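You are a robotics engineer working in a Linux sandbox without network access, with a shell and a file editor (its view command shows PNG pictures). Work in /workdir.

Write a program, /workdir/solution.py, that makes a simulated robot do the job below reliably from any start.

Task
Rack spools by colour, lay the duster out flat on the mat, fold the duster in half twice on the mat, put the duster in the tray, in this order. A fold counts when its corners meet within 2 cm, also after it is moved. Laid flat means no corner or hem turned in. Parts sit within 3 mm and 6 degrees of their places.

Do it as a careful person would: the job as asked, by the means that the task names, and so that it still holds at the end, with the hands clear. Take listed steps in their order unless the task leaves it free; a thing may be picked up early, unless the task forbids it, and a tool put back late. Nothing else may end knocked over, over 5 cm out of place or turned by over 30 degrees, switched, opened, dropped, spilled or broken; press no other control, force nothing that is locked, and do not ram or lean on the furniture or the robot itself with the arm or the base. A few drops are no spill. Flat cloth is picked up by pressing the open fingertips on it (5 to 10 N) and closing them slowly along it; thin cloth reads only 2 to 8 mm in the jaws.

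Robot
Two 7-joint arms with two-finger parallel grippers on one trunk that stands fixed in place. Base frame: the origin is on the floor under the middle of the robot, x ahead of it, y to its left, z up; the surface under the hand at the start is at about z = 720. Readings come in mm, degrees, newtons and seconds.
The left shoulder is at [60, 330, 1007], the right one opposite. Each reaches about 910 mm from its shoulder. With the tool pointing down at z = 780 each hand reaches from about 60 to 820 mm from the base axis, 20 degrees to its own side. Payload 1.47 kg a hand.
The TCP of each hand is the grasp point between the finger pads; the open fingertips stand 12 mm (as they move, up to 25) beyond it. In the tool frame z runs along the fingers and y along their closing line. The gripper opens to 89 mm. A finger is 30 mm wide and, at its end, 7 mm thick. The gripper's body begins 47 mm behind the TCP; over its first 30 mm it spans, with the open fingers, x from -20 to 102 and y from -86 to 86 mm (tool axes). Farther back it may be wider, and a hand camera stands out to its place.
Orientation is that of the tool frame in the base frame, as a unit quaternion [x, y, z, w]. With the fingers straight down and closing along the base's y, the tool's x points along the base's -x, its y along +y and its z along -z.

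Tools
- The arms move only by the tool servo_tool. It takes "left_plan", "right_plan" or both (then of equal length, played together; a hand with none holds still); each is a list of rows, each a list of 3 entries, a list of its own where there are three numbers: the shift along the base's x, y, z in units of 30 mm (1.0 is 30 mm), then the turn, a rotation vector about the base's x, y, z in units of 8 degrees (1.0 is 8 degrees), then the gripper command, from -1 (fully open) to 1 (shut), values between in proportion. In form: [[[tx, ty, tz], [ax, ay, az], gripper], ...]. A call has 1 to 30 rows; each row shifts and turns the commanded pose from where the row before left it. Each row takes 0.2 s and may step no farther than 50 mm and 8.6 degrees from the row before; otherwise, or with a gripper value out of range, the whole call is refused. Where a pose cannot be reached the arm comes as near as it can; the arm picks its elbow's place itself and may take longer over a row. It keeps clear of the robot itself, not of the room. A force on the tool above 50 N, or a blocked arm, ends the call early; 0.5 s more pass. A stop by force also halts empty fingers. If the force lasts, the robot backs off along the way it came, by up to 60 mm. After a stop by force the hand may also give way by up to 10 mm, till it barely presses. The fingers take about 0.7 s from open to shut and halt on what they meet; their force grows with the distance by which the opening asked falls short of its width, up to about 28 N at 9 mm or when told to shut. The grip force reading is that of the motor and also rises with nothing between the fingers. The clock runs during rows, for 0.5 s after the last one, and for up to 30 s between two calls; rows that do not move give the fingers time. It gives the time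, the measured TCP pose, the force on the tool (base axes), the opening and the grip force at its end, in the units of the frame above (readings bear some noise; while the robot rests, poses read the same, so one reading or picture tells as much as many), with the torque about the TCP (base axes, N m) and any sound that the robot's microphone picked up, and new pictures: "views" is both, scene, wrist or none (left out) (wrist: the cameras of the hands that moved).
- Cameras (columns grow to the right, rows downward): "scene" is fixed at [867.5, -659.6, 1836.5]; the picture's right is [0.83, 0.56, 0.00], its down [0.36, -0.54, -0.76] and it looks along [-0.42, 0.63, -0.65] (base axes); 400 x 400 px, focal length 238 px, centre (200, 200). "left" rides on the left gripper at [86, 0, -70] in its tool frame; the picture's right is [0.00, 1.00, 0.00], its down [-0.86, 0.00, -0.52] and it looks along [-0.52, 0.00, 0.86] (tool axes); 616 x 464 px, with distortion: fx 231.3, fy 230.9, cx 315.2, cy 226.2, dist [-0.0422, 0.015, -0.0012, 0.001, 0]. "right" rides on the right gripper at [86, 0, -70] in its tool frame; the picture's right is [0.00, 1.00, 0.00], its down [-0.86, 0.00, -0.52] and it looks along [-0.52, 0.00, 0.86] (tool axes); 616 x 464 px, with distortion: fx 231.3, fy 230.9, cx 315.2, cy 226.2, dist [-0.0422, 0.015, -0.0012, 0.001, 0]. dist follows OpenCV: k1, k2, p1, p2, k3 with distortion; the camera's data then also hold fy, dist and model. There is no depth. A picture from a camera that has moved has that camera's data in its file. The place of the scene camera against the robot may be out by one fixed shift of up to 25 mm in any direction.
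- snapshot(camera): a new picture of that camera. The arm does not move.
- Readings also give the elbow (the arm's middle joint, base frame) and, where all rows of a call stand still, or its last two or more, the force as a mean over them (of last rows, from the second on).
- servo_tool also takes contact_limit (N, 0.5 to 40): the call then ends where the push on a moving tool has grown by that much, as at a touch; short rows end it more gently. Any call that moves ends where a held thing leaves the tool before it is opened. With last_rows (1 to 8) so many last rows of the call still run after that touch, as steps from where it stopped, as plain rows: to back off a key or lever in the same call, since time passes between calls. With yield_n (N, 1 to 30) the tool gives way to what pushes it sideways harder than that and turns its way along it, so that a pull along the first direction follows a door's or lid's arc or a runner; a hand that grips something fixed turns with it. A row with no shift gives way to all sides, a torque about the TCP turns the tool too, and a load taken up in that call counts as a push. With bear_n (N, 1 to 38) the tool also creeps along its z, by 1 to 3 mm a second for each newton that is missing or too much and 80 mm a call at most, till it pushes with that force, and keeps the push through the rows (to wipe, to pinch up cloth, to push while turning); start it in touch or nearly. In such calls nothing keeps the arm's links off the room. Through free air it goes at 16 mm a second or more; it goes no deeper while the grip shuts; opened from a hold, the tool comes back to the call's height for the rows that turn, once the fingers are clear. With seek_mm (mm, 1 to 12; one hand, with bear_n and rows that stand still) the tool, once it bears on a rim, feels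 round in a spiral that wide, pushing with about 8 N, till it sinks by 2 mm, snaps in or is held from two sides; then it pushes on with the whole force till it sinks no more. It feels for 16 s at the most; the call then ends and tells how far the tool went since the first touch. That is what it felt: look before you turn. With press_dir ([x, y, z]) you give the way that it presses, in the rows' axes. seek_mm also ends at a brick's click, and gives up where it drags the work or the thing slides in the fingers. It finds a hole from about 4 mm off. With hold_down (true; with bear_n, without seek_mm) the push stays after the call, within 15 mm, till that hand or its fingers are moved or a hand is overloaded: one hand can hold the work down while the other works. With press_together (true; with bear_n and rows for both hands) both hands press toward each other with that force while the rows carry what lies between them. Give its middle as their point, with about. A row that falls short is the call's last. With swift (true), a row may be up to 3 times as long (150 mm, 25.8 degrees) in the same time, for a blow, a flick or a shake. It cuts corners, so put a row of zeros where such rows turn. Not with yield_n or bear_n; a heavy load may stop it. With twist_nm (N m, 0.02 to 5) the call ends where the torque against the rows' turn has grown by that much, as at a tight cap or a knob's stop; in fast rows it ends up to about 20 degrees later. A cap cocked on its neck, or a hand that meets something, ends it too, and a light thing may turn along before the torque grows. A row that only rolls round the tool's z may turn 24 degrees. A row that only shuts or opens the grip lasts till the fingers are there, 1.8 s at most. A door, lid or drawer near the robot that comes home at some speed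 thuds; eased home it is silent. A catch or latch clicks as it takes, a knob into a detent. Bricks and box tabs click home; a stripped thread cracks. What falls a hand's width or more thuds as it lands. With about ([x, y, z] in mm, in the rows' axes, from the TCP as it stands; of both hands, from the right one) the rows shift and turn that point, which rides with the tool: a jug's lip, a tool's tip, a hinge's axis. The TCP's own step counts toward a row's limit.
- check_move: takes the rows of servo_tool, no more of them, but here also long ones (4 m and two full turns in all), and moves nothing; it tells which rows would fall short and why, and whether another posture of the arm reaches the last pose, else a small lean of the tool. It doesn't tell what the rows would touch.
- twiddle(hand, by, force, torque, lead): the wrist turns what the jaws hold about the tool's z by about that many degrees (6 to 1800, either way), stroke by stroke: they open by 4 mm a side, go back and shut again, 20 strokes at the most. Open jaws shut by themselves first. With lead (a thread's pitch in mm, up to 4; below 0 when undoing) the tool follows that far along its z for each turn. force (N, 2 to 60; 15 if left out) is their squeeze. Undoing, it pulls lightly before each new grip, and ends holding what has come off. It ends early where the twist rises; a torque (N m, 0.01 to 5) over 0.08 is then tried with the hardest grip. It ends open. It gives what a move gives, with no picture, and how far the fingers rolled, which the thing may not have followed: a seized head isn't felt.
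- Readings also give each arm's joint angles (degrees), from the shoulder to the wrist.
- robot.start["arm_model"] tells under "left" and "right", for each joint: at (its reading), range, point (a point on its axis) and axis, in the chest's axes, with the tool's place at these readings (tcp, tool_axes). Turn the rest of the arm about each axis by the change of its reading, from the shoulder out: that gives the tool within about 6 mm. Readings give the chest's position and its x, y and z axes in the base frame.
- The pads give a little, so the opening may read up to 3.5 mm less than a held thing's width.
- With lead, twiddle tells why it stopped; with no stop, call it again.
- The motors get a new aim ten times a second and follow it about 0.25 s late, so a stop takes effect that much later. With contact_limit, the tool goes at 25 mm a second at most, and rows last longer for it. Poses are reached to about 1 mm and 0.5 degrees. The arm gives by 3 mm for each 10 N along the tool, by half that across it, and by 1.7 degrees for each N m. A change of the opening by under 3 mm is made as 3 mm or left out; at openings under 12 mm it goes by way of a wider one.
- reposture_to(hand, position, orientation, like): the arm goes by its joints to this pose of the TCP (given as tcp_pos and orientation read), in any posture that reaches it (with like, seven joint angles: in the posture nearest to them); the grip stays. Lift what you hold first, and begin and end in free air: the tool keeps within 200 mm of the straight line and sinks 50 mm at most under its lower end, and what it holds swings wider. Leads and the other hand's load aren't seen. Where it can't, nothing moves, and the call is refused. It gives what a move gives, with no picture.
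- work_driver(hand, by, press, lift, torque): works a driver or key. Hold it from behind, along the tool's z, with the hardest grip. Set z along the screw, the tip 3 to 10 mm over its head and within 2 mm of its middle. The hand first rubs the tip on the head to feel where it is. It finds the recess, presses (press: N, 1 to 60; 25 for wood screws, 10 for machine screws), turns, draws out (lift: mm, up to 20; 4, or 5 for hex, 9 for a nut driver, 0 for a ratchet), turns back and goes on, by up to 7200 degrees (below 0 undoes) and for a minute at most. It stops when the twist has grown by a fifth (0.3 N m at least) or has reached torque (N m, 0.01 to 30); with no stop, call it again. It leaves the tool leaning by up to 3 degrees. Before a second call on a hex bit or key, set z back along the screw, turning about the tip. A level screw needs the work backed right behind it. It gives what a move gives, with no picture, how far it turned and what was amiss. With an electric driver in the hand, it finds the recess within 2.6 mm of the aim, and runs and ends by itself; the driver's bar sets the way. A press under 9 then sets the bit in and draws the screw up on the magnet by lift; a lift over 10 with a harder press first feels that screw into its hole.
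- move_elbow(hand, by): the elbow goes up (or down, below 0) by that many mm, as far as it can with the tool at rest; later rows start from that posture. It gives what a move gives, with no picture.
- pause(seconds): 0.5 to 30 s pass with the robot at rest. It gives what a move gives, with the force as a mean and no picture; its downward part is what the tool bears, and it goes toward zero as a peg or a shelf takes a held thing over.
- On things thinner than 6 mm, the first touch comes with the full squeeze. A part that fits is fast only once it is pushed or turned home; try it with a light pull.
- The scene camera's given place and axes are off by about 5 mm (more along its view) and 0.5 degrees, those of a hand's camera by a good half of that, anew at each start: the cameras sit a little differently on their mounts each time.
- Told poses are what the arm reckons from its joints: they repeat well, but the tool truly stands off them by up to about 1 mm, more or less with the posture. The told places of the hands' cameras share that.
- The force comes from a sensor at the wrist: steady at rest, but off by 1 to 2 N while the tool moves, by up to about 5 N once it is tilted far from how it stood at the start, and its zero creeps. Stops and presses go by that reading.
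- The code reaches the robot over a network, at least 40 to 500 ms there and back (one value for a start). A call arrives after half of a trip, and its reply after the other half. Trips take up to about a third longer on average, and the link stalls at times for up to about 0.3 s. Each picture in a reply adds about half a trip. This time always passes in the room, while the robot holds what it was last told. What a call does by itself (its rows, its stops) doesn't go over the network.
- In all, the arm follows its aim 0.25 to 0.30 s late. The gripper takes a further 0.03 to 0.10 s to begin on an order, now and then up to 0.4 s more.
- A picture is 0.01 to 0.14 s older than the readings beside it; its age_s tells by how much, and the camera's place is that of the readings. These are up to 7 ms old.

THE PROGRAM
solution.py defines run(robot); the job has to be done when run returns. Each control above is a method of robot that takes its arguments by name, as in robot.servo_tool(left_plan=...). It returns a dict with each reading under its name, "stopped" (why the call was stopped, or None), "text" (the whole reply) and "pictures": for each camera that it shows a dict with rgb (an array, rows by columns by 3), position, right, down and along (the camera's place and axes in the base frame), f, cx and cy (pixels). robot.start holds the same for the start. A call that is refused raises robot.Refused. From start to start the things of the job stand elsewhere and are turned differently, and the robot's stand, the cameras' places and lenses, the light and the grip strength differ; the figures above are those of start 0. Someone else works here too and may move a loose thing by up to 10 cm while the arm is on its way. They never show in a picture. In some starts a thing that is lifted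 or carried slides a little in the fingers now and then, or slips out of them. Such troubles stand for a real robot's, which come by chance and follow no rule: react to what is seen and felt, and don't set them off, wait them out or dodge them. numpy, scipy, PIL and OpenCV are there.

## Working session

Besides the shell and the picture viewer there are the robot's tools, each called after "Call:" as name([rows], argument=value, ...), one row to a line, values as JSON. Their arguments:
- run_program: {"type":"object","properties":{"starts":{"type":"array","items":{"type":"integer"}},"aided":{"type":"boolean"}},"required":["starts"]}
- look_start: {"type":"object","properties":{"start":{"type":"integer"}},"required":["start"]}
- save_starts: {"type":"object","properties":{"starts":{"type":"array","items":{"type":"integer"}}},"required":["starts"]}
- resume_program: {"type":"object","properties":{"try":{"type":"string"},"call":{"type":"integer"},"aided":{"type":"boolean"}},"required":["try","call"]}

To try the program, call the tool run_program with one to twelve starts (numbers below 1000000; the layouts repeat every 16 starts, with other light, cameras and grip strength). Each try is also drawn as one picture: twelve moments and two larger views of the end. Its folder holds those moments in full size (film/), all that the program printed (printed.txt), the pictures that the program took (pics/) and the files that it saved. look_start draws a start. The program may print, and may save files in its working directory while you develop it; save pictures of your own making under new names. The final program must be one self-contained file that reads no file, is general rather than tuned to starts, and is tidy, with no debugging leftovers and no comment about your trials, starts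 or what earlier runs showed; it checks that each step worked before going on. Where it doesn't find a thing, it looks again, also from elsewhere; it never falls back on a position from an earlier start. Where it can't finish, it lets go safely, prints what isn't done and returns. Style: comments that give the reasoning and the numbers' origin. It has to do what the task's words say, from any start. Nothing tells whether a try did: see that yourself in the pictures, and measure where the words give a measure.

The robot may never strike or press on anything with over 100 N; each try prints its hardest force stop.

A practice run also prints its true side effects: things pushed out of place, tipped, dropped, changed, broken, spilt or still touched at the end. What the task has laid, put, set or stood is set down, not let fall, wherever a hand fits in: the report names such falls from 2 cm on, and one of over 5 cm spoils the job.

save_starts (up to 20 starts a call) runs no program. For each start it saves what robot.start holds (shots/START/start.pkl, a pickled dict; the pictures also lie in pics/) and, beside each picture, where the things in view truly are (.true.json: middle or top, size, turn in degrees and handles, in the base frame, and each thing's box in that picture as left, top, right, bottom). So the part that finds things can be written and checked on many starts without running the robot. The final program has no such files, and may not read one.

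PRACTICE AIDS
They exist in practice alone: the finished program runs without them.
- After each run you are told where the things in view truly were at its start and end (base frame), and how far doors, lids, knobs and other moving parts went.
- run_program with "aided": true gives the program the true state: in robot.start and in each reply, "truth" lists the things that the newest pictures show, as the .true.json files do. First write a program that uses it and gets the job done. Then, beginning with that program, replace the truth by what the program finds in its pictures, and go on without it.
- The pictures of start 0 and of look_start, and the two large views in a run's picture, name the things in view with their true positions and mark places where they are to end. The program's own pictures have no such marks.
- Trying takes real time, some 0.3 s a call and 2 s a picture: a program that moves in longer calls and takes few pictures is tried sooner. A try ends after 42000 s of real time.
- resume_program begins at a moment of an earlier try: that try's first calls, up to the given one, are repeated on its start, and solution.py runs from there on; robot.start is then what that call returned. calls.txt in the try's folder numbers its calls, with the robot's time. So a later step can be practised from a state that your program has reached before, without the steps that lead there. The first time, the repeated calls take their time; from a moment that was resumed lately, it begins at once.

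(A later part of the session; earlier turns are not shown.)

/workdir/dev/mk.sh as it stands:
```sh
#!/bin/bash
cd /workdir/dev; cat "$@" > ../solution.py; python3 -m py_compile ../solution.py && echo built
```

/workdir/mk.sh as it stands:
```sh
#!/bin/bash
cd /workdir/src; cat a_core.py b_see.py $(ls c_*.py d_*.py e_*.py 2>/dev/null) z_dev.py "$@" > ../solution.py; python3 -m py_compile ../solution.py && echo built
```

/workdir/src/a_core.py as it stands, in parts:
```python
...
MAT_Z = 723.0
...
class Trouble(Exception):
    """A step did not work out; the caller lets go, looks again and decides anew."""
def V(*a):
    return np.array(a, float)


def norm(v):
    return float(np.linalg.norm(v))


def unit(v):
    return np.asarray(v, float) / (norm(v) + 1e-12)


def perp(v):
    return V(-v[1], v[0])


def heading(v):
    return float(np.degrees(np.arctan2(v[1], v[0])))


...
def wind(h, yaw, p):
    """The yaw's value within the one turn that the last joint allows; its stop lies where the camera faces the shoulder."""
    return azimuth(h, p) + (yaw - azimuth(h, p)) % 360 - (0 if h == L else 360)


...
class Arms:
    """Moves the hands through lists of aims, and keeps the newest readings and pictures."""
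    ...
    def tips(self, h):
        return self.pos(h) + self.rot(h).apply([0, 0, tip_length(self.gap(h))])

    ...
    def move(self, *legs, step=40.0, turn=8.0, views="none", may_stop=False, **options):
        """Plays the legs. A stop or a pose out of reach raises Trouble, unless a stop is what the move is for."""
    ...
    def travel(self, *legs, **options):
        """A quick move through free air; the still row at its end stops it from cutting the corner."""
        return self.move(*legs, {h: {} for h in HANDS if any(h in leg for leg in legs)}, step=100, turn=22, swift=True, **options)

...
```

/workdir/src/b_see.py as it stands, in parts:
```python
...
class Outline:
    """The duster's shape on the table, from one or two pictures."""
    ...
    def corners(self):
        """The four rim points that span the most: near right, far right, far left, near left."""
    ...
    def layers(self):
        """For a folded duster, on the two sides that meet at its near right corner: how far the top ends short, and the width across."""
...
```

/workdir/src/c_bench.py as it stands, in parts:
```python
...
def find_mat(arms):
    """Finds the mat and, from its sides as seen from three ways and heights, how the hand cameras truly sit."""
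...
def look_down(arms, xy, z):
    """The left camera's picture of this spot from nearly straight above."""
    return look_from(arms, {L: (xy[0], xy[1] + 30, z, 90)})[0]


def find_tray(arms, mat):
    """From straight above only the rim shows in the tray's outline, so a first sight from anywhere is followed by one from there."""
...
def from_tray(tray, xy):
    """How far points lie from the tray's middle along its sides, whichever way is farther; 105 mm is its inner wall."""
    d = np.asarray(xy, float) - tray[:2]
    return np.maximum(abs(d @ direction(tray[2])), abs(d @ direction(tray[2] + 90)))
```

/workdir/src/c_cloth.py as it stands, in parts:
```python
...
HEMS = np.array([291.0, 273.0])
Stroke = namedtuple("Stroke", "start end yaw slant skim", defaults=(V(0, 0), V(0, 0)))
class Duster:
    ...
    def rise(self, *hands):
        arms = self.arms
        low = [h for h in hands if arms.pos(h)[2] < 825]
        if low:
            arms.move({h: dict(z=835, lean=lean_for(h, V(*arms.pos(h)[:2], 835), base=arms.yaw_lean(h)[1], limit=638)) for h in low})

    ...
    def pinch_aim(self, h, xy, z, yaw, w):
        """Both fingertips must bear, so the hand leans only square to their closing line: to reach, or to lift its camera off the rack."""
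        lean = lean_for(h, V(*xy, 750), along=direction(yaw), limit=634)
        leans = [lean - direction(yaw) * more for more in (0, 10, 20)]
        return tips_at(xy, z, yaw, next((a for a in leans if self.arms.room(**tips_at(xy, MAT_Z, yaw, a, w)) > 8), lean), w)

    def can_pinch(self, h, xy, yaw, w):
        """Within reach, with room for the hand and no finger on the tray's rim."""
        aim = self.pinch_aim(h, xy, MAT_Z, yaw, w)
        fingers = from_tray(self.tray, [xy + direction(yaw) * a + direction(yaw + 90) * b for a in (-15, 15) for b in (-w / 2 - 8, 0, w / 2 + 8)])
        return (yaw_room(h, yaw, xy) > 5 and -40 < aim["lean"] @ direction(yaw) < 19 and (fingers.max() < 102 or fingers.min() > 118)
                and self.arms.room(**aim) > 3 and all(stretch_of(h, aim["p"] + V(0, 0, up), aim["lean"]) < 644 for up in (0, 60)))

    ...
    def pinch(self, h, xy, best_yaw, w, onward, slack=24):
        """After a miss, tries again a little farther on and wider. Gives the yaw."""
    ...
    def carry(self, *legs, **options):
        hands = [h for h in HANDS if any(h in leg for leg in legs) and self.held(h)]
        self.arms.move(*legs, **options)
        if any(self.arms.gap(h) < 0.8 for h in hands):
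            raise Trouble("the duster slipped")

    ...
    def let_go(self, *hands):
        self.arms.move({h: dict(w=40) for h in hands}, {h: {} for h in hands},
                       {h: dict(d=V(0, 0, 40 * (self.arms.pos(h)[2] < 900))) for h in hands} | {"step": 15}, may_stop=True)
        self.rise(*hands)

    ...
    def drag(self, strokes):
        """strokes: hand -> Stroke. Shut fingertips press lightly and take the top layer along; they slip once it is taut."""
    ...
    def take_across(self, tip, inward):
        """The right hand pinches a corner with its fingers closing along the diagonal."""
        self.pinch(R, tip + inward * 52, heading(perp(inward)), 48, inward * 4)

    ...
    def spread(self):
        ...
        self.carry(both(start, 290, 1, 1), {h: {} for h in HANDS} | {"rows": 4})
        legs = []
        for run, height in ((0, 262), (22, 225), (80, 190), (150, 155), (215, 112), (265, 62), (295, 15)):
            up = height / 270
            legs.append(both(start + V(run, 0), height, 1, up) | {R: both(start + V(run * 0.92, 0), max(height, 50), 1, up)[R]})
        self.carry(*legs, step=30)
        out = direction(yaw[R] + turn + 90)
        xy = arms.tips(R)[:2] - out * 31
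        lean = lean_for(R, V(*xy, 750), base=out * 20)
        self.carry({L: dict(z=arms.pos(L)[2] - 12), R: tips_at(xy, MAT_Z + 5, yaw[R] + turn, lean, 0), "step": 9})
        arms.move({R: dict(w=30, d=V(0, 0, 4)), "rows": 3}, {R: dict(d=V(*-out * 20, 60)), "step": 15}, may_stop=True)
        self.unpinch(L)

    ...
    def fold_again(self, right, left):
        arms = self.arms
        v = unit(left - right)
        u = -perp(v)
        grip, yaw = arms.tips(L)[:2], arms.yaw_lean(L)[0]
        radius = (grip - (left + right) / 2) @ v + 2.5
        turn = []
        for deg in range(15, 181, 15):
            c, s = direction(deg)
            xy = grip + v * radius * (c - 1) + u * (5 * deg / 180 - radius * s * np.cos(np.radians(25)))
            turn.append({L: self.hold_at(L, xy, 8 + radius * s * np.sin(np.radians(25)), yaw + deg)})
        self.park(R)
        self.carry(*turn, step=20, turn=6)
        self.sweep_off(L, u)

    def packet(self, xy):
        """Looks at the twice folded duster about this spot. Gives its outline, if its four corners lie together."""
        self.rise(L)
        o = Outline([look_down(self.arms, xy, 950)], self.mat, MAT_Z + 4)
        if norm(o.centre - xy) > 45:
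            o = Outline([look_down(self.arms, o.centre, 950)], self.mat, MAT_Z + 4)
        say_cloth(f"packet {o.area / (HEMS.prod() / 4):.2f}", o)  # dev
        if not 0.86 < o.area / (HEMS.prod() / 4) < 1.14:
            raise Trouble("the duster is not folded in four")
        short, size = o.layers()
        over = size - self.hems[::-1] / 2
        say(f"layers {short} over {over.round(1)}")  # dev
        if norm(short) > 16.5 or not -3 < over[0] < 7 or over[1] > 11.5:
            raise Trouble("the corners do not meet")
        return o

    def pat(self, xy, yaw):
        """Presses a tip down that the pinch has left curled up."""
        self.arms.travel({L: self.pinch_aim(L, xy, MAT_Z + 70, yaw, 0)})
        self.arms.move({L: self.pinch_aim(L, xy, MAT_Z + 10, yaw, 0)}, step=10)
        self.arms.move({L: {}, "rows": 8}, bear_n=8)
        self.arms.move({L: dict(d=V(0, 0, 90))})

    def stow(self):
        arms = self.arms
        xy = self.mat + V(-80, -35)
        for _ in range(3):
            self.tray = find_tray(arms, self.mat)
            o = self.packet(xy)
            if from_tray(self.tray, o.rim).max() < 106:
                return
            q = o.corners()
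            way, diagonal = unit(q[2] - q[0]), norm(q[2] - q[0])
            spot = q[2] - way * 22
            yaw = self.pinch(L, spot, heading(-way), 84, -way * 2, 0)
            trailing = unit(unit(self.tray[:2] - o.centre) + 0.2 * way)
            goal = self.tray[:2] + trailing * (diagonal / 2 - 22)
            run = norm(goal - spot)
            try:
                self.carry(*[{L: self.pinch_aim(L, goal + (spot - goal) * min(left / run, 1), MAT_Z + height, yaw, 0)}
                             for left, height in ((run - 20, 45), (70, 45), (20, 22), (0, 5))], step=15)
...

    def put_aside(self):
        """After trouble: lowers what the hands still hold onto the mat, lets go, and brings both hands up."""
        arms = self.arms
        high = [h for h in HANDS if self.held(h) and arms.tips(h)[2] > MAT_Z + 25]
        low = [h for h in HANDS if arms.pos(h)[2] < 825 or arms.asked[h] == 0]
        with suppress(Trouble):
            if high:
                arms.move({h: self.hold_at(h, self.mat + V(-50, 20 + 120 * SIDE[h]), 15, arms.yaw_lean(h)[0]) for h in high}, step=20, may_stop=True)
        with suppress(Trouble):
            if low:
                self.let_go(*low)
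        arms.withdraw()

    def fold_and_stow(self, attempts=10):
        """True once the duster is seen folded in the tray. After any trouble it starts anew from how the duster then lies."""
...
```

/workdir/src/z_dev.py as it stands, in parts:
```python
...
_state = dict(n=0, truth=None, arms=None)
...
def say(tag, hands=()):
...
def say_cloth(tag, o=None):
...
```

View /workdir/dev/v/a.png

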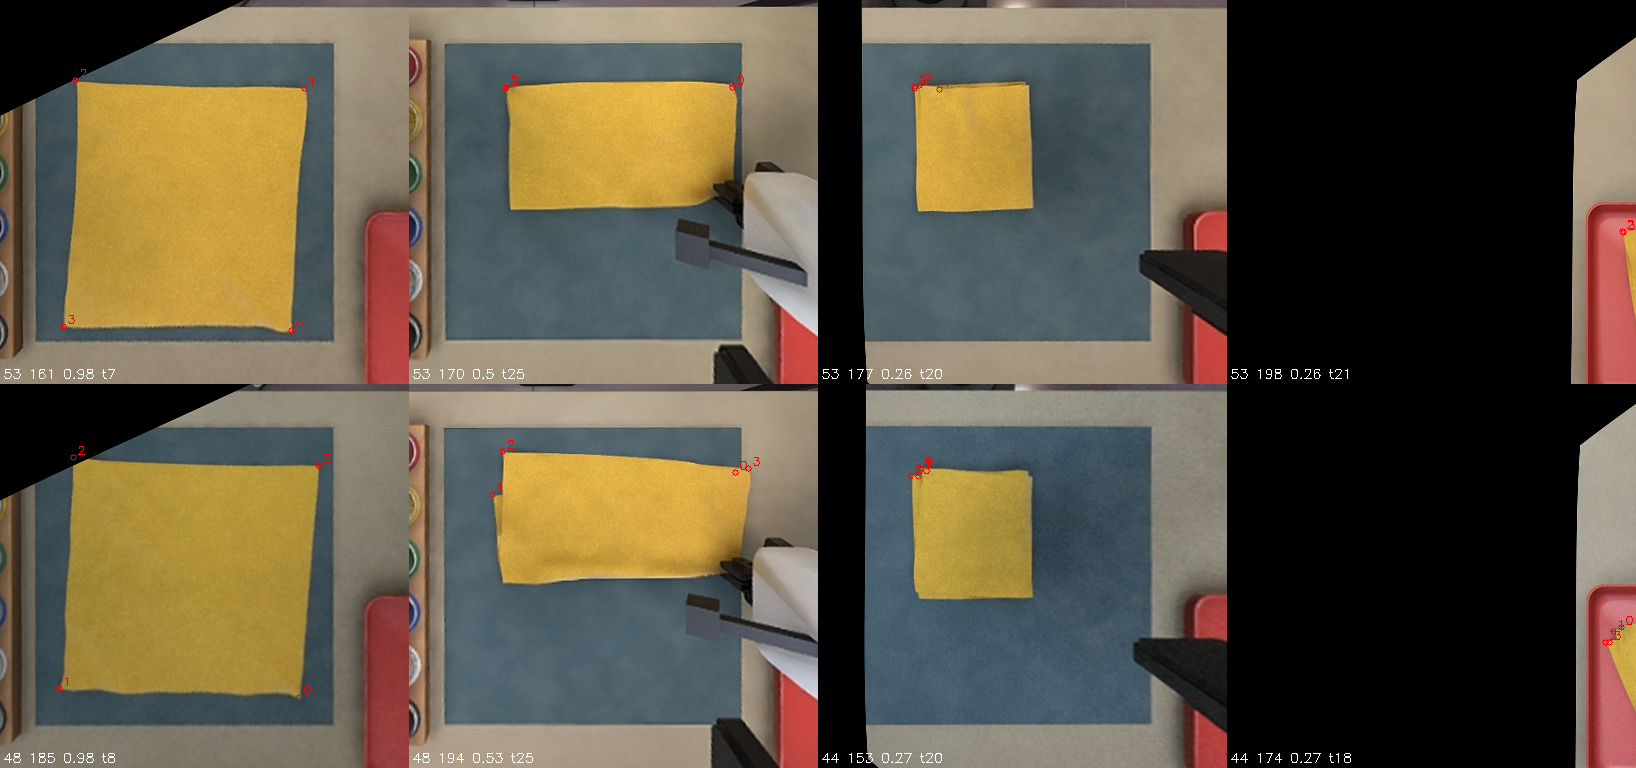

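```bash
cd /workdir; python3 - <<'E'
s=open('src/c_cloth.py').read()
s=s.replace("self.pinch(R, tip + inward * 52, heading(perp(inward)), 48, inward * 4)","self.pinch(R, tip + inward * 43, heading(perp(inward)), 48, inward * 4)")
s=s.replace("base=out * 20)","base=out * 10)")
s=s.replace("u * (5 * deg / 180","u * (9 * deg / 180")
a=s.index("    def packet(self"); b=s.index("    def put_aside(")
s=s[:a]+'''    def packet(self, xy):
        """Looks at the twice folded duster about this spot."""
        self.rise(L)
        o = Outline([look_down(self.arms, xy, 950)], self.mat, MAT_Z + 4)
        if norm(o.centre - xy) > 45:
            o = Outline([look_down(self.arms, o.centre, 950)], self.mat, MAT_Z + 4)
        say_cloth(f"packet {o.area / (HEMS.prod() / 4):.2f}", o)  # dev
        if not 0.86 < o.area / (HEMS.prod() / 4) < 1.14:
            raise Trouble("the duster is not folded in four")
        short, size = o.layers()
        over = size - self.hems[::-1] / 2
        say(f"layers {short} over {over.round(1)}")  # dev
        return o, short, over

    def pat(self, xy, yaw):
        """Presses down the ridge that the pinch has left."""
        self.arms.travel({L: self.pinch_aim(L, xy, MAT_Z + 70, yaw, 0)})
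        self.arms.move({L: self.pinch_aim(L, xy, MAT_Z + 10, yaw, 0)}, step=10)
        self.arms.move({L: {}, "rows": 8}, bear_n=8)
        self.arms.move({L: dict(d=V(0, 0, 90))})

    def even(self, o, short):
        """Strokes the packet's top layer out to the corners below it, and irons its tip."""
        q = o.corners()
        u, v = unit(q[1] - q[0]), unit(q[3] - q[0])
        shift = -(short[0] + 2) * v - short[1] * u
        start = q[0] - shift + (u + v) * 24
        self.drag({L: Stroke(start, start + shift, wind(L, heading(u + v) + 90, start), skim=-(u + v) * 18)})

    def carry_to_tray(self, o):
        """Gives where the packet then lies."""
        arms, q = self.arms, o.corners()
        way, diagonal = unit(q[2] - q[0]), norm(q[2] - q[0])
        spot = q[2] - way * 22
        yaw = self.pinch(L, spot, heading(-way), 84, -way * 2, 0)
        trailing = unit(unit(self.tray[:2] - o.centre) + 0.2 * way)
        goal = self.tray[:2] + trailing * (diagonal / 2 - 22)
        run = norm(goal - spot)
        try:
            self.carry(*[{L: self.pinch_aim(L, goal + (spot - goal) * min(left / run, 1), MAT_Z + height, yaw, 0)}
                         for left, height in ((run - 20, 45), (70, 45), (20, 22), (0, 5))], step=15)
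        except Trouble:
            xy = arms.tips(L)[:2] - trailing * 80
            self.let_go(L)
            return xy
        self.let_go(L)
        if self.can_pinch(L, goal, yaw, 0):
            self.pat(goal, yaw)
        return self.tray[:2]

    def stow(self):
        xy, strokes = self.mat + V(-80, -35), 2
        for _ in range(7):
            self.tray = find_tray(self.arms, self.mat)
            o, short, over = self.packet(xy)
            xy, stowed = o.centre, from_tray(self.tray, o.rim).max() < 106
            say(f"stowed {stowed}")  # dev
            look_down(self.arms, o.corners()[0] - V(30, 30), 900); look_down(self.arms, o.corners()[2], 900)  # dev
            if norm(short) > 9 and strokes or stowed and strokes == 2:
                strokes -= 1
                self.even(o, short)
            elif norm(short) > 16.5 or not -3 < over[0] < 7 or over[1] > 11.5:
                raise Trouble("the corners do not meet")
            elif stowed:
                return
            else:
                xy, strokes = self.carry_to_tray(o), 2
        raise Trouble("the duster does not go into the tray")

'''+s[b:]
open('src/c_cloth.py','w').write(s)
s=open('dev/sm.py').read()
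s=s.replace("""out+=' p'+''.join(re.findall(r'\\d',t))""","""out+=' p'+(t[5:] if '(' not in t else ''.join(re.findall(r'\\d',t)))""")
open('dev/sm.py','w').write(s)
E
cat > src/r7.py <<'E'


def run(robot):
    arms = Arms(robot)
    _state["arms"] = arms
    mat = find_mat(arms)
    cloth = Duster(arms, mat)
    arms.rack = [V(mat[0] + dx, mat[1] - 230, 790) for dx in (-150, 160)]
    for k in range(2):
        if cloth.fold_and_stow(1):
            say("DUSTER True")
        if arms.last["t"] > 650:
            break
E
./mk.sh r7.py; cat dev/sm.py
```

```text
built
import sys,re,glob
# compact log: sm.py RUN [starts]
r=sys.argv[1]; ds=[f'runs/{r}_start{s}' for s in sys.argv[2:]] or sorted(glob.glob(f'runs/{r}_start*'),key=lambda d:int(d.split('start')[-1]))
for d in ds:
    out=f"== {d.split('start')[-1]}:"
    for l in open(d+'/log.txt'):
        m=re.match(r'\[(\d+) t=\d+\] (.*)',l)
        if not m:
            if l.startswith('   !') and 'changed by as much' not in l: out+=' !'+re.sub(r'\s+',' ',l[4:])[:60].strip()
            if l.startswith('   ~'): out+=' ~'+' '.join(l.split()[2:6]).replace('right','R').replace('left','L')
            continue
        n,t=m.groups(); op=re.search(r'open ([\d.]+)',t); op=op.group(1).lstrip('0') if op else ''
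        if t.startswith('found'): out+=f'\n  @{n} {op}'
        elif t.startswith('tip'): out+=' len'+t.split('length ')[1]
        elif t.startswith('pinch'): out+=' g'+'/'.join(re.findall(r' g([\d.]+)',t))
        elif t.startswith('span'): out+=' '+t.replace(' ','')
        elif t.startswith('triangle'): out+=f' tri@{n}'
        elif t.startswith('advance'): out+=' adv'+t.split()[1]
        elif t.startswith('LOOK'): out+=f' @{n}={op}'
        elif t.startswith('sides'): out+='/f'+str(round(float(t.split('fault ')[1])))
        elif t.startswith('pair'): out+=' p'+(t[5:] if '(' not in t else ''.join(re.findall(r'\d',t)))
        elif t.startswith('layers'): out+=' '+re.sub(r'\s+',' ',t[7:]).replace('. ',' ').replace('.]',']').replace('[ ','[').replace(' over ','')
        elif t.startswith('width'): out+='({}x{})'.format(*re.findall(r'\d+',t)[:2])
        elif t.startswith('roll'): out+=' roll'+t.split()[2]
        elif t.startswith('fold 1'): out+=f' F1@{n}'
        elif t.startswith('packet'):
            c=eval(t[t.index('[['):]) if '[[' in t else None
            import numpy as np
            out+=f' pk@{n}'+(f'={max(np.linalg.norm(np.subtract(a,b)) for a in c for b in c):.0f}' if c else '')
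        elif t.startswith('TROUBLE'): out+=' X('+t[8:].split(' |')[0].replace('the ','')[:32]+')'
        elif t.startswith(('FLAT','DUSTER','SPOOLS','*')): out+=' '+t.split(' |')[0]
    print(out)
```

Call:
run_program(starts=[49,50,52,53,54,56,57,58,59,60,62,63], aided=true)

```text
start 49: the program ran to its end; ended at 508 s after 181 calls; force stops 1, the hardest at 74 N; side effects: none; picture: runs/096_start49/film.png
truly, at the start (base frame, mm): spool middle [497.0, -447.0, 746.0], turned 165.0 degrees; spool middle [385.0, -355.0, 746.0], turned -16.0 degrees; spool middle [783.0, -370.0, 746.0], turned -13.0 degrees; spool middle [495.0, -372.0, 746.0], turned -16.0 degrees; spool middle [385.0, -494.0, 746.0], turned 31.0 degrees; spool middle [656.0, -367.0, 746.0], turned 25.0 degrees; duster middle [410.0, 348.0, 737.0], its own corners [[468.0, 441.0, 721.0], [402.0, 365.0, 721.0], [420.0, 306.0, 767.0], [471.0, 401.0, 721.0]], 31% lying open; mat top [550.0, -25.0, 723.0], turned -90.0 degrees; duster tray top [680.0, 300.0, 724.0], turned -90.0 degrees; spool rack middle [555.0, -255.0, 749.0], turned -90.0 degrees; tray middle [680.0, 300.0, 731.0], turned -90.0 degrees
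truly, at the end (base frame, mm): spool middle [497.0, -447.0, 746.0], turned 165.0 degrees; spool middle [385.0, -355.0, 746.0], turned -16.0 degrees; spool middle [783.0, -370.0, 746.0], turned -13.0 degrees; spool middle [495.0, -372.0, 746.0], turned -16.0 degrees; spool middle [385.0, -494.0, 746.0], turned 31.0 degrees; spool middle [656.0, -367.0, 746.0], turned 25.0 degrees; duster middle [554.0, 16.0, 724.0], its own corners [[415.0, -110.0, 741.0], [701.0, -122.0, 724.0], [705.0, 153.0, 726.0], [410.0, 152.0, 724.0]], 100% lying open; mat top [550.0, -25.0, 723.0], turned -90.0 degrees; duster tray top [680.0, 300.0, 724.0], turned -90.0 degrees; spool rack middle [555.0, -255.0, 749.0], turned -90.0 degrees; tray middle [680.0, 300.0, 731.0], turned -90.0 degrees

start 50: the program ran to its end; ended at 831 s after 342 calls; force stops 0; side effects: none; picture: runs/096_start50/film.png
truly, at the start (base frame, mm): spool middle [562.0, -565.0, 746.0], turned 124.0 degrees; spool middle [540.0, -404.0, 746.0], turned 77.0 degrees; spool middle [751.0, -514.0, 746.0], turned 25.0 degrees; spool middle [634.0, -402.0, 746.0], turned 117.0 degrees; spool middle [551.0, -484.0, 746.0], turned 31.0 degrees; spool middle [758.0, -404.0, 746.0], turned -158.0 degrees; duster middle [507.0, 302.0, 739.0], its own corners [[547.0, 394.0, 721.0], [494.0, 308.0, 721.0], [549.0, 285.0, 727.0], [549.0, 359.0, 721.0]], 28% lying open; mat top [650.0, -75.0, 723.0], turned -90.0 degrees; duster tray top [780.0, 250.0, 724.0], turned -90.0 degrees; spool rack middle [655.0, -305.0, 749.0], turned -90.0 degrees; tray middle [780.0, 250.0, 731.0], turned -90.0 degrees
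truly, at the end (base frame, mm): spool middle [562.0, -565.0, 746.0], turned 124.0 degrees; spool middle [540.0, -404.0, 746.0], turned 77.0 degrees; spool middle [751.0, -514.0, 746.0], turned 25.0 degrees; spool middle [634.0, -402.0, 746.0], turned 117.0 degrees; spool middle [551.0, -484.0, 746.0], turned 31.0 degrees; spool middle [758.0, -404.0, 746.0], turned -158.0 degrees; duster middle [665.0, -22.0, 724.0], its own corners [[798.0, 118.0, 739.0], [514.0, 102.0, 739.0], [528.0, -167.0, 725.0], [820.0, -149.0, 733.0]], 100% lying open; mat top [650.0, -75.0, 723.0], turned -90.0 degrees; duster tray top [780.0, 250.0, 724.0], turned -90.0 degrees; spool rack middle [655.0, -305.0, 749.0], turned -90.0 degrees; tray middle [780.0, 250.0, 731.0], turned -90.0 degrees

start 52: the program ran to its end; ended at 718 s after 290 calls; force stops 0; side effects: none; picture: runs/096_start52/film.png
truly, at the start (base frame, mm): spool middle [510.0, -461.0, 746.0], turned 159.0 degrees; spool middle [386.0, -313.0, 746.0], turned -1.0 degrees; spool middle [672.0, -303.0, 746.0], turned -86.0 degrees; spool middle [484.0, -289.0, 746.0], turned 120.0 degrees; spool middle [366.0, -381.0, 746.0], turned 179.0 degrees; spool middle [589.0, -316.0, 746.0], turned 19.0 degrees; duster middle [408.0, 374.0, 735.0], its own corners [[455.0, 475.0, 721.0], [380.0, 384.0, 721.0], [398.0, 354.0, 762.0], [457.0, 437.0, 721.0]], 29% lying open; mat top [500.0, 25.0, 723.0], turned -90.0 degrees; duster tray top [630.0, 350.0, 724.0], turned -90.0 degrees; tray middle [630.0, 350.0, 731.0], turned -90.0 degrees; spool rack middle [505.0, -205.0, 749.0], turned -90.0 degrees
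truly, at the end (base frame, mm): spool middle [510.0, -461.0, 746.0], turned 159.0 degrees; spool middle [386.0, -313.0, 746.0], turned -1.0 degrees; spool middle [672.0, -303.0, 746.0], turned -86.0 degrees; spool middle [484.0, -289.0, 746.0], turned 120.0 degrees; spool middle [366.0, -381.0, 746.0], turned 179.0 degrees; spool middle [589.0, -316.0, 746.0], turned 19.0 degrees; duster middle [440.0, -26.0, 727.0], its own corners [[376.0, -90.0, 724.0], [379.0, -101.0, 728.0], [383.0, -104.0, 729.0], [377.0, -97.0, 724.0]], 26% lying open; mat top [500.0, 25.0, 723.0], turned -90.0 degrees; duster tray top [630.0, 350.0, 724.0], turned -90.0 degrees; spool rack middle [505.0, -205.0, 749.0], turned -90.0 degrees; tray middle [630.0, 350.0, 731.0], turned -90.0 degrees

start 53: the program ran to its end; ended at 820 s after 334 calls; force stops 0; side effects: none; picture: runs/096_start53/film.png
truly, at the start (base frame, mm): spool middle [522.0, -315.0, 746.0], turned -111.0 degrees; spool middle [424.0, -279.0, 746.0], turned -122.0 degrees; spool middle [685.0, -358.0, 746.0], turned -49.0 degrees; spool middle [543.0, -240.0, 746.0], turned 153.0 degrees; spool middle [435.0, -370.0, 746.0], turned -135.0 degrees; spool middle [701.0, -268.0, 746.0], turned 61.0 degrees; duster middle [481.0, 428.0, 734.0], its own corners [[506.0, 545.0, 721.0], [475.0, 458.0, 720.0], [448.0, 404.0, 741.0], [557.0, 490.0, 721.0]], 31% lying open; mat top [600.0, 75.0, 723.0], turned -90.0 degrees; duster tray top [730.0, 400.0, 724.0], turned -90.0 degrees; blue shorts middle [604.0, -698.0, 740.0], its own corners (two of the hem, then the upper outer ends) [[666.0, -774.0, 751.0], [566.0, -705.0, 721.0], [669.0, -686.0, 722.0], [642.0, -793.0, 730.0]], the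 middle of its top edge [714.0, -754.0, 723.0], 25% lying open
truly, at the end (base frame, mm): spool middle [522.0, -315.0, 746.0], turned -111.0 degrees; spool middle [424.0, -279.0, 746.0], turned -122.0 degrees; spool middle [685.0, -358.0, 746.0], turned -49.0 degrees; spool middle [543.0, -240.0, 746.0], turned 153.0 degrees; spool middle [435.0, -370.0, 746.0], turned -135.0 degrees; spool middle [701.0, -268.0, 746.0], turned 61.0 degrees; duster middle [622.0, 101.0, 724.0], its own corners [[501.0, -53.0, 724.0], [774.0, 2.0, 724.0], [739.0, 258.0, 724.0], [452.0, 210.0, 728.0]], 97% lying open; mat top [600.0, 75.0, 723.0], turned -90.0 degrees; duster tray top [730.0, 400.0, 724.0], turned -90.0 degrees; spool rack middle [605.0, -155.0, 749.0], turned -90.0 degrees; tray middle [730.0, 400.0, 731.0], turned -90.0 degrees

start 54: the program ran to its end; ended at 607 s after 248 calls; force stops 0; side effects: none; picture: runs/096_start54/film.png
truly, at the start (base frame, mm): spool middle [538.0, -297.0, 746.0], turned 76.0 degrees; spool middle [386.0, -131.0, 746.0], turned 117.0 degrees; spool middle [701.0, -138.0, 746.0], turned -4.0 degrees; spool middle [538.0, -93.0, 746.0], turned -4.0 degrees; spool middle [434.0, -238.0, 746.0], turned 172.0 degrees; spool middle [615.0, -104.0, 746.0], turned -5.0 degrees; duster middle [411.0, 517.0, 736.0], its own corners [[448.0, 635.0, 721.0], [405.0, 545.0, 721.0], [372.0, 500.0, 722.0], [468.0, 520.0, 721.0]], 27% lying open; mat top [550.0, 225.0, 723.0], turned -90.0 degrees; duster tray top [680.0, 550.0, 724.0], turned -90.0 degrees; spool rack middle [555.0, -5.0, 749.0], turned -90.0 degrees; tray middle [680.0, 550.0, 731.0], turned -90.0 degrees
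truly, at the end (base frame, mm): spool middle [538.0, -297.0, 746.0], turned 76.0 degrees; spool middle [386.0, -131.0, 746.0], turned 117.0 degrees; spool middle [701.0, -138.0, 746.0], turned -4.0 degrees; spool middle [538.0, -93.0, 746.0], turned -4.0 degrees; spool middle [434.0, -238.0, 746.0], turned 172.0 degrees; spool middle [615.0, -104.0, 746.0], turned -5.0 degrees; duster middle [568.0, 218.0, 724.0], its own corners [[684.0, 379.0, 734.0], [395.0, 322.0, 733.0], [457.0, 52.0, 726.0], [721.0, 118.0, 735.0]], 100% lying open; mat top [550.0, 225.0, 723.0], turned -90.0 degrees; duster tray top [680.0, 550.0, 724.0], turned -90.0 degrees; spool rack middle [555.0, -5.0, 749.0], turned -90.0 degrees; tray middle [680.0, 550.0, 731.0], turned -90.0 degrees

start 56: the program ran to its end; ended at 877 s after 322 calls; force stops 0; side effects: none; picture: runs/096_start56/film.png
truly, at the start (base frame, mm): spool middle [644.0, -417.0, 746.0], turned -157.0 degrees; spool middle [454.0, -283.0, 746.0], turned 86.0 degrees; spool middle [756.0, -411.0, 746.0], turned -52.0 degrees; spool middle [586.0, -322.0, 746.0], turned -12.0 degrees; spool middle [454.0, -362.0, 746.0], turned -89.0 degrees; spool middle [745.0, -305.0, 746.0], turned 12.0 degrees; duster middle [458.0, 367.0, 737.0], its own corners [[512.0, 455.0, 721.0], [474.0, 385.0, 721.0], [469.0, 346.0, 742.0], [512.0, 395.0, 721.0]], 29% lying open; mat top [600.0, 25.0, 723.0], turned -90.0 degrees; duster tray top [730.0, 350.0, 724.0], turned -90.0 degrees; tray middle [730.0, 350.0, 731.0], turned -90.0 degrees; blue shorts middle [604.0, -748.0, 740.0], its own corners (two of the hem, then the upper outer ends) [[666.0, -824.0, 751.0], [566.0, -755.0, 721.0], [669.0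, -736.0, 722.0], [642.0, -843.0, 730.0]], the middle of its top edge [714.0, -804.0, 723.0], 25% lying open
truly, at the end (base frame, mm): spool middle [644.0, -417.0, 746.0], turned -157.0 degrees; spool middle [454.0, -283.0, 746.0], turned 86.0 degrees; spool middle [756.0, -411.0, 746.0], turned -52.0 degrees; spool middle [586.0, -322.0, 746.0], turned -12.0 degrees; spool middle [454.0, -362.0, 746.0], turned -89.0 degrees; spool middle [745.0, -305.0, 746.0], turned 12.0 degrees; duster middle [600.0, 56.0, 725.0], its own corners [[458.0, -88.0, 729.0], [477.0, 193.0, 740.0], [741.0, 202.0, 724.0], [733.0, -93.0, 724.0]], 100% lying open; mat top [600.0, 25.0, 723.0], turned -90.0 degrees; duster tray top [730.0, 350.0, 724.0], turned -90.0 degrees; spool rack middle [605.0, -205.0, 749.0], turned -90.0 degrees; tray middle [730.0, 350.0, 731.0], turned -90.0 degrees

start 57: the program ran to its end; ended at 351 s after 119 calls; force stops 0; side effects: none; picture: runs/096_start57/film.png
truly, at the start (base frame, mm): spool middle [570.0, -417.0, 746.0], turned -19.0 degrees; spool middle [474.0, -346.0, 746.0], turned -55.0 degrees; spool middle [717.0, -467.0, 746.0], turned -45.0 degrees; spool middle [600.0, -326.0, 746.0], turned -2.0 degrees; spool middle [454.0, -445.0, 746.0], turned 10.0 degrees; spool middle [667.0, -346.0, 746.0], turned 19.0 degrees; duster middle [468.0, 258.0, 735.0], its own corners [[476.0, 380.0, 721.0], [443.0, 270.0, 721.0], [436.0, 210.0, 731.0], [517.0, 299.0, 721.0]], 33% lying open; mat top [600.0, -25.0, 723.0], turned -90.0 degrees; duster tray top [730.0, 300.0, 724.0], turned -90.0 degrees
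truly, at the end (base frame, mm): spool middle [570.0, -417.0, 746.0], turned -19.0 degrees; spool middle [474.0, -346.0, 746.0], turned -55.0 degrees; spool middle [717.0, -467.0, 746.0], turned -45.0 degrees; spool middle [600.0, -326.0, 746.0], turned -2.0 degrees; spool middle [454.0, -445.0, 746.0], turned 10.0 degrees; spool middle [667.0, -346.0, 746.0], turned 19.0 degrees; duster middle [468.0, 13.0, 740.0], its own corners [[516.0, -34.0, 724.0], [431.0, 56.0, 724.0], [559.0, -17.0, 739.0], [543.0, -44.0, 724.0]], 26% lying open; mat top [600.0, -25.0, 723.0], turned -90.0 degrees; duster tray top [730.0, 300.0, 724.0], turned -90.0 degrees; spool rack middle [605.0, -255.0, 749.0], turned -90.0 degrees

start 58: the program ran to its end; ended at 776 s after 331 calls; force stops 0; side effects: none; picture: runs/096_start58/film.png
truly, at the start (base frame, mm): spool middle [609.0, -655.0, 746.0], turned 136.0 degrees; spool middle [555.0, -522.0, 746.0], turned 24.0 degrees; spool middle [749.0, -522.0, 746.0], turned -54.0 degrees; spool middle [621.0, -441.0, 746.0], turned -47.0 degrees; spool middle [431.0, -492.0, 746.0], turned 68.0 degrees; spool middle [746.0, -436.0, 746.0], turned -6.0 degrees; duster middle [477.0, 170.0, 737.0], its own corners [[490.0, 282.0, 721.0], [451.0, 180.0, 721.0], [462.0, 145.0, 766.0], [538.0, 214.0, 721.0]], 27% lying open; mat top [600.0, -125.0, 723.0], turned -90.0 degrees; duster tray top [730.0, 200.0, 724.0], turned -90.0 degrees; spool rack middle [605.0, -355.0, 749.0], turned -90.0 degrees; tray middle [730.0, 200.0, 731.0], turned -90.0 degrees
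truly, at the end (base frame, mm): spool middle [609.0, -655.0, 746.0], turned 136.0 degrees; spool middle [555.0, -522.0, 746.0], turned 24.0 degrees; spool middle [749.0, -522.0, 746.0], turned -54.0 degrees; spool middle [621.0, -441.0, 746.0], turned -47.0 degrees; spool middle [431.0, -492.0, 746.0], turned 68.0 degrees; spool middle [746.0, -436.0, 746.0], turned -6.0 degrees; duster middle [716.0, 204.0, 727.0], its own corners [[662.0, 123.0, 726.0], [662.0, 126.0, 725.0], [666.0, 125.0, 734.0], [668.0, 122.0, 734.0]], 26% lying open; mat top [600.0, -125.0, 723.0], turned -90.0 degrees; duster tray top [730.0, 200.0, 724.0], turned -90.0 degrees; tray middle [730.0, 200.0, 731.0], turned -90.0 degrees; magnifying glass middle [785.0, 522.0, 729.0], turned -70.0 degrees; mug middle [915.0, 492.0, 767.0], turned -50.0 degrees; spool rack middle [605.0, -355.0, 749.0], turned -90.0 degrees; divider rack middle [560.0, 668.0, 726.0], turned 0.0 degrees

start 59: the program ran to its end; ended at 1046 s after 397 calls; force stops 0; side effects: none; picture: runs/096_start59/film.png
truly, at the start (base frame, mm): spool middle [610.0, -389.0, 746.0], turned -89.0 degrees; spool middle [414.0, -291.0, 746.0], turned -18.0 degrees; spool middle [787.0, -328.0, 746.0], turned 146.0 degrees; spool middle [569.0, -296.0, 746.0], turned -144.0 degrees; spool middle [489.0, -465.0, 746.0], turned -87.0 degrees; spool middle [681.0, -312.0, 746.0], turned 56.0 degrees; duster middle [410.0, 350.0, 736.0], its own corners [[454.0, 450.0, 721.0], [416.0, 365.0, 721.0], [423.0, 323.0, 723.0], [474.0, 393.0, 722.0]], 30% lying open; mat top [550.0, 25.0, 723.0], turned -90.0 degrees; duster tray top [680.0, 350.0, 724.0], turned -90.0 degrees; tray middle [680.0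, 350.0, 731.0], turned -90.0 degrees; blue shorts middle [554.0, -748.0, 740.0], its own corners (two of the hem, then the upper outer ends) [[616.0, -824.0, 751.0], [516.0, -755.0, 721.0], [619.0, -736.0, 722.0], [592.0, -843.0, 730.0]], the middle of its top edge [664.0, -804.0, 723.0], 25% lying open
truly, at the end (base frame, mm): spool middle [610.0, -389.0, 746.0], turned -89.0 degrees; spool middle [414.0, -291.0, 746.0], turned -18.0 degrees; spool middle [787.0, -328.0, 746.0], turned 146.0 degrees; spool middle [569.0, -296.0, 746.0], turned -144.0 degrees; spool middle [489.0, -465.0, 746.0], turned -87.0 degrees; spool middle [681.0, -312.0, 746.0], turned 56.0 degrees; duster middle [550.0, 63.0, 726.0], its own corners [[403.0, 204.0, 724.0], [430.0, -92.0, 725.0], [673.0, -62.0, 724.0], [674.0, 207.0, 724.0]], 92% lying open; mat top [550.0, 25.0, 723.0], turned -90.0 degrees; duster tray top [680.0, 350.0, 724.0], turned -90.0 degrees; spool rack middle [555.0, -205.0, 749.0], turned -90.0 degrees; tray middle [680.0, 350.0, 731.0], turned -90.0 degrees

start 60: the program ran to its end; ended at 661 s after 230 calls; force stops 0; side effects: none; picture: runs/096_start60/film.png
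truly, at the start (base frame, mm): spool middle [524.0, -502.0, 746.0], turned 170.0 degrees; spool middle [422.0, -362.0, 746.0], turned 12.0 degrees; spool middle [653.0, -490.0, 746.0], turned 109.0 degrees; spool middle [504.0, -366.0, 746.0], turned -61.0 degrees; spool middle [428.0, -486.0, 746.0], turned 125.0 degrees; spool middle [584.0, -378.0, 746.0], turned 11.0 degrees; duster middle [454.0, 280.0, 735.0], its own corners [[513.0, 380.0, 721.0], [459.0, 303.0, 721.0], [409.0, 265.0, 746.0], [532.0, 311.0, 721.0]], 30% lying open; mat top [600.0, -25.0, 723.0], turned -90.0 degrees; duster tray top [730.0, 300.0, 724.0], turned -90.0 degrees; spool rack middle [605.0, -255.0, 749.0], turned -90.0 degrees; tray middle [730.0, 300.0, 731.0], turned -90.0 degrees
truly, at the end (base frame, mm): spool middle [524.0, -502.0, 746.0], turned 170.0 degrees; spool middle [422.0, -362.0, 746.0], turned 12.0 degrees; spool middle [653.0, -490.0, 746.0], turned 109.0 degrees; spool middle [504.0, -366.0, 746.0], turned -61.0 degrees; spool middle [428.0, -486.0, 746.0], turned 125.0 degrees; spool middle [584.0, -378.0, 746.0], turned 11.0 degrees; duster middle [536.0, 120.0, 734.0], its own corners [[527.0, 199.0, 721.0], [566.0, 24.0, 727.0], [617.0, 220.0, 744.0], [536.0, 116.0, 764.0]], 27% lying open; mat top [600.0, -25.0, 723.0], turned -90.0 degrees; duster tray top [730.0, 300.0, 724.0], turned -90.0 degrees; spool rack middle [605.0, -255.0, 749.0], turned -90.0 degrees; tray middle [730.0, 300.0, 731.0], turned -90.0 degrees

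start 62: the program ran to its end; ended at 444 s after 140 calls; force stops 0; side effects: none; picture: runs/096_start62/film.png
truly, at the start (base frame, mm): spool middle [627.0, -548.0, 746.0], turned 79.0 degrees; spool middle [446.0, -415.0, 746.0], turned 162.0 degrees; spool middle [702.0, -487.0, 746.0], turned 165.0 degrees; spool middle [541.0, -431.0, 746.0], turned -19.0 degrees; spool middle [522.0, -529.0, 746.0], turned -68.0 degrees; spool middle [669.0, -396.0, 746.0], turned 56.0 degrees; duster middle [467.0, 296.0, 738.0], its own corners [[511.0, 394.0, 721.0], [449.0, 295.0, 721.0], [495.0, 272.0, 721.0], [494.0, 350.0, 722.0]], 27% lying open; mat top [600.0, -75.0, 723.0], turned -90.0 degrees; duster tray top [730.0, 250.0, 724.0], turned -90.0 degrees; tray middle [730.0, 250.0, 731.0], turned -90.0 degrees
truly, at the end (base frame, mm): spool middle [627.0, -548.0, 746.0], turned 79.0 degrees; spool middle [446.0, -415.0, 746.0], turned 162.0 degrees; spool middle [702.0, -487.0, 746.0], turned 165.0 degrees; spool middle [541.0, -431.0, 746.0], turned -19.0 degrees; spool middle [522.0, -529.0, 746.0], turned -68.0 degrees; spool middle [669.0, -396.0, 746.0], turned 56.0 degrees; duster middle [498.0, 107.0, 735.0], its own corners [[559.0, 230.0, 724.0], [467.0, 73.0, 724.0], [513.0, -4.0, 732.0], [515.0, 233.0, 721.0]], 29% lying open; mat top [600.0, -75.0, 723.0], turned -90.0 degrees; duster tray top [730.0, 250.0, 724.0], turned -90.0 degrees; spool rack middle [605.0, -305.0, 749.0], turned -90.0 degrees; tray middle [730.0, 250.0, 731.0], turned -90.0 degrees

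start 63: the program ran to its end; ended at 603 s after 255 calls; force stops 0; side effects: none; picture: runs/096_start63/film.png
truly, at the start (base frame, mm): spool middle [458.0, -488.0, 746.0], turned 79.0 degrees; spool middle [419.0, -404.0, 746.0], turned 165.0 degrees; spool middle [568.0, -450.0, 746.0], turned -171.0 degrees; spool middle [492.0, -329.0, 746.0], turned 93.0 degrees; spool middle [341.0, -398.0, 746.0], turned 22.0 degrees; spool middle [645.0, -333.0, 746.0], turned 13.0 degrees; duster middle [389.0, 299.0, 732.0], its own corners [[390.0, 417.0, 721.0], [367.0, 319.0, 721.0], [354.0, 245.0, 726.0], [460.0, 329.0, 721.0]], 36% lying open; mat top [500.0, -25.0, 723.0], turned -90.0 degrees; duster tray top [630.0, 300.0, 724.0], turned -90.0 degrees; spool rack middle [505.0, -255.0, 749.0], turned -90.0 degrees; tray middle [630.0, 300.0, 731.0], turned -90.0 degrees
truly, at the end (base frame, mm): spool middle [458.0, -488.0, 746.0], turned 79.0 degrees; spool middle [419.0, -404.0, 746.0], turned 165.0 degrees; spool middle [568.0, -450.0, 746.0], turned -171.0 degrees; spool middle [492.0, -329.0, 746.0], turned 93.0 degrees; spool middle [341.0, -398.0, 746.0], turned 22.0 degrees; spool middle [645.0, -333.0, 746.0], turned 13.0 degrees; duster middle [492.0, 19.0, 725.0], its own corners [[337.0, -114.0, 725.0], [634.0, -117.0, 724.0], [640.0, 131.0, 724.0], [374.0, 143.0, 724.0]], 94% lying open; mat top [500.0, -25.0, 723.0], turned -90.0 degrees; duster tray top [630.0, 300.0, 724.0], turned -90.0 degrees; spool rack middle [505.0, -255.0, 749.0], turned -90.0 degrees; tray middle [630.0, 300.0, 731.0], turned -90.0 degrees
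```

```bash
cd /workdir; python3 dev/sm.py 096 | sed -E 's/ ~[0-9]+ [LR] -?[0-9]+ [3-9]\b//g'
```

```text
== 49:
  @11 .31 g2.0 len352 g2.9 span363 len359 g5.6 !56 stopped in row 30 (left hand): the held thing left the t X(stopped in row 30 (left hand): h)
  @65 .21 g10.8 len357 g2.9 span378 tri@98 adv64 g2.9 @126=.88/f45 p1un3 @134=.98/f12 p0up2 @144=.98/f6 p13 @152=1.0/f8 p0up2 @162=1.0/f5 p13 @170=1.0/f4 p0up3 !177 stopped in row 4 (left hand): the force on the tool pas X(stopped in row 4 (left hand): fo)
== 50:
  @10 .28 g2.4 len366 !33 stopped in row 3 (right hand): the held thing left the t g3.1 span389 tri@44 adv61 g1.9 @73=.89/f67 p1un3 @81=.94/f16 p02up @91=.96/f15 p13up @101=.96/f14 p02 @109=.97/f14 p13up @119=.97/f12 p02 @127=.98/f11 p13up @137=1.0/f4 FLAT g2.4/2.9 F1@146(270x152) pk@153=33 [5 0][-3.8 1.6] X(corners do not meet)
  @163 .26 g2.9 len334 g2.4 len335 g3.1 span368 len356 g3.6 len344 g12.0 span376 tri@236 adv31 adv56 g2.4 @272=.73/f46 p1un3 @280=.91/f12 p02 @288=.87/f23 p13 @296=.97/f7 proll1 @304=.94/f35 p02up @314=.91/f11 p03 @322=1.0/f13 p02 @330=.99/f6 p1un3up @340=1.0/f8 X(duster does not come flat)
== 52:
  @10 .29 g1.9 len375 g1.9 span397 tri@42 adv25 adv64 g3.5 @78=.89/f66 p1un3 @86=1.0/f3 FLAT g2.6/2.6 F1@95(271x152) pk@102=14 [0 0][4.1 0.5] g4.5 pk@120=12 [2 4][1.6 5.5] pk@133=9 [2 2][2.3 5.8] DUSTER True
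  @140 .27 g3.5 len229 g8.3 len229 g0.0 g1.9 len337 !191 stopped in row 2 (right hand): the held thing left the g1.9 span381 tri@202 adv45 adv92 g2.6 @238=.83/f35 p1un3 @246=.9/f14 p02 @254=.98/f6 p13 @262=.99/f3 p03 @270=1.0/f2 FLAT g2.6/2.6 F1@279(291x142) pk@286=16 [4 0][7.5 1.1] X(corners do not meet)
== 53:
  @9 .31 g2.3 len374 g2.3 span394 tri@41 adv49 adv59 g3.3 @76=.82/f42 p1un3 @84=.98/f4 FLAT g2.3/2.3 F1@93(269x152) pk@100=15 [0 2][-0.2 5.3] g2.6 pk@118=20 [7 8][0.8 6.4] pk@131=18 [7 7][1.5 6.7] pk@144=17 [7 7][1.4 6.7] DUSTER True
  @151 .26 g2.6 len338 g2.3 len338 g2.3 span388 tri@192 adv13 adv36 adv50 g2.6 @236=.68/f64 p1un3 @244=.98/f18 proll1 @252=.93/f39 p02 @260=.95/f35 p1un3 @268=.96/f12 proll1 @276=.94/f19 p02 @284=.97/f13 p1un3 @292=.99/f8 proll1 @300=.97/f22 p02 @308=.98/f20 p1un3 @316=.98/f18 proll1 @324=.94/f42 p1un3 @332=.97/f13 X(duster does not come flat)
== 54:
  @9 .27 g2.0 len371 g2.9 span393 tri@41 adv40 adv45 g3.2 @76=.35 X(duster does not come flat)
  @85 .35 g2.3 len386 g2.3 span402 tri@110 adv49 adv49 g3.2 @146=.69/f68 p1un3 @154=.98/f26 p0up2 @164=.98/f26 p1up3up @174=.99/f25 p0up2 @184=.99/f26 p1up3 @194=1.0/f28 proll1 @202=.98/f19 p0up2up @212=.99/f18 p1un3 @220=1.0/f28 proll1 @228=.97/f33 p0up2 @238=.97/f28 p1un3 @246=1.0/f26 X(duster does not come flat)
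== 56:
  @10 .29 g2.1 len277 g2.1 len368 g2.9 span391 tri@51 adv43 adv51 g2.5 @87=.82/f42 p1un3 @95=.99/f4 FLAT g2.5/2.5 F1@104(291x140) pk@111=17 [10 0][0.6 -1.5] pk@124=15 [0 0][-0.2 -1.5] g3.2 pk@142=12 [13 0][2.9 -0.8] pk@155=12 [13 0][3.9 0.8] pk@168=9 [4 0][1.3 0.9] DUSTER True
  @175 .26 g2.5 len293 g2.5 len367 g2.1 span396 tri@216 adv38 adv50 g2.1 @252=.89/f65 p1un3 @260=.98/f28 proll1 @268=.9/f39 p1un3 @276=.98/f6 p02 @284=1.0/f6 p13up @294=1.0/f6 p02 @302=1.0/f6 p13up @312=1.0/f6 proll3 @320=1.0/f15 X(duster does not come flat)
== 57:
  @9 .33 g1.6 len340 g2.9 span371 len548 X(hand can't get at duster)
  @57 .25 g1.9 len207 g3.2 len251 g2.6 len257 g1.6 !115 stopped in row 22 (left hand): the held thing left the X(stopped in row 22 (left hand): h)
== 58:
  @9 .27 g1.9 len380 g2.5 span400 tri@41 adv61 g2.8 @70=.89/f59 p1un3 @78=1.0/f4 p12 @86=1.0/f2 FLAT g2.5/2.8 F1@95(273x152) pk@102=22 [0 5][5.3 9.1] g3.1 pk@120=33 [2 13][7.2 14.1] pk@133=32 [2 14][7 13.9] pk@146=32 [2 14][6.9 14.9] X(corners do not meet)
  @155 .26 g2.5 len340 g1.9 len362 !187 stopped in row 3 (right hand): the held thing left the g1.9 span393 tri@198 adv6 adv51 g2.5 @234=.83/f67 p1un3 @242=.92/f78 p02 @250=.92/f74 p13 @258=.99/f20 p02 @266=.99/f18 p13 @274=.99/f5 p12 @282=1.0/f2 FLAT g2.5/2.5 F1@291(272x151) pk@298=14 [0 0][5.5 1.5] g3.7 pk@316=12 [2 4][3.7 4.4] pk@329=12 [2 0][3.8 3.4] DUSTER True
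== 59:
  @10 .3 g6.9 len266 g2.6 len319 g2.0 span373 len338 g0.0 g2.3 len344 g12.9 span384 tri@95 adv43 adv65 g2.0 @131=.79/f39 p1un3 @139=.92/f19 p02 @147=.99/f6 p13 @155=1.0/f3 FLAT g2.3/2.0 F1@164(293x141) pk@171=15 [0 2][6.6 1.9] g5.9 pk@189=17 [7 0][7.3 8.3] pk@202=16 [7 17][7.2 7.7] pk@215=17 [5 17][5.2 10.4] X(corners do not meet)
  @224 .27 g2.3 len242 g2.0 len263 g5.0 len344 g2.0 span381 tri@280 adv56 g1.3 g2.0 @314=.8/f36 p1un3 @322=.85/f36 p02 @330=.88/f24 p13 @338=.9/f21 p02 @346=.91/f20 p13 @354=.95/f10 proll1 @363=.92/f15 p02 @371=.92/f14 p1un3 @379=.92/f13 p02 @387=.92/f13 p13 @395=.92/f13 X(duster does not come flat)
== 60:
  @10 .3 g2.1 len376 g2.5 span393 tri@42 adv59 g2.1 @71=.89/f66 p1un3 @79=.99/f2 FLAT g2.5/2.5 F1@88(272x148) pk@95=11 [0 0][3.6 1.3] g3.2 pk@113=7 [2 0][4.1 3.1] pk@126=7 [2 0][4.8 2.6] DUSTER True
  @133 .26 g2.9 len214 g2.1 len293 g0.0 g2.5 len337 g2.1 span365 len345 g0.0 g2.5 len352 g9.7 !224 stopped in row 16 (right hand): the held thing left the X(duster slipped)
== 62:
  @9 .27 g1.6 !24 stopped in row 6 (left hand): the held thing left the to X(stopped in row 6 (left hand): he)
  @33 .25 g5.6 len212 g3.2 len266 g2.3 len273 g3.2 len279 g3.6 len268 g2.9 len235 g2.3 X(duster stays bunched)
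== 63:
  @10 .36 g1.9 len339 g2.9 span399 tri@42 adv14 adv28 adv45 g2.4 @85=.89/f65 p1un3 @93=1.0/f2 FLAT g2.4/2.4 F1@102(262x151) pk@109=25 [0 9][3.3 11.8] X(corners do not meet)
  @119 .27 g2.4 len315 g12.8 len351 g2.4 span379 tri@160 adv51 g2.9 @188=.82/f37 p1un3 @196=.86/f51 p02 @205=.86/f45 p13 @213=.93/f16 proll3 @221=.93/f16 p02 @229=.94/f15 p13un @237=.97/f16 proll2 @245=.94/f22 p02un @253=.94/f16 X(duster does not come flat)
```

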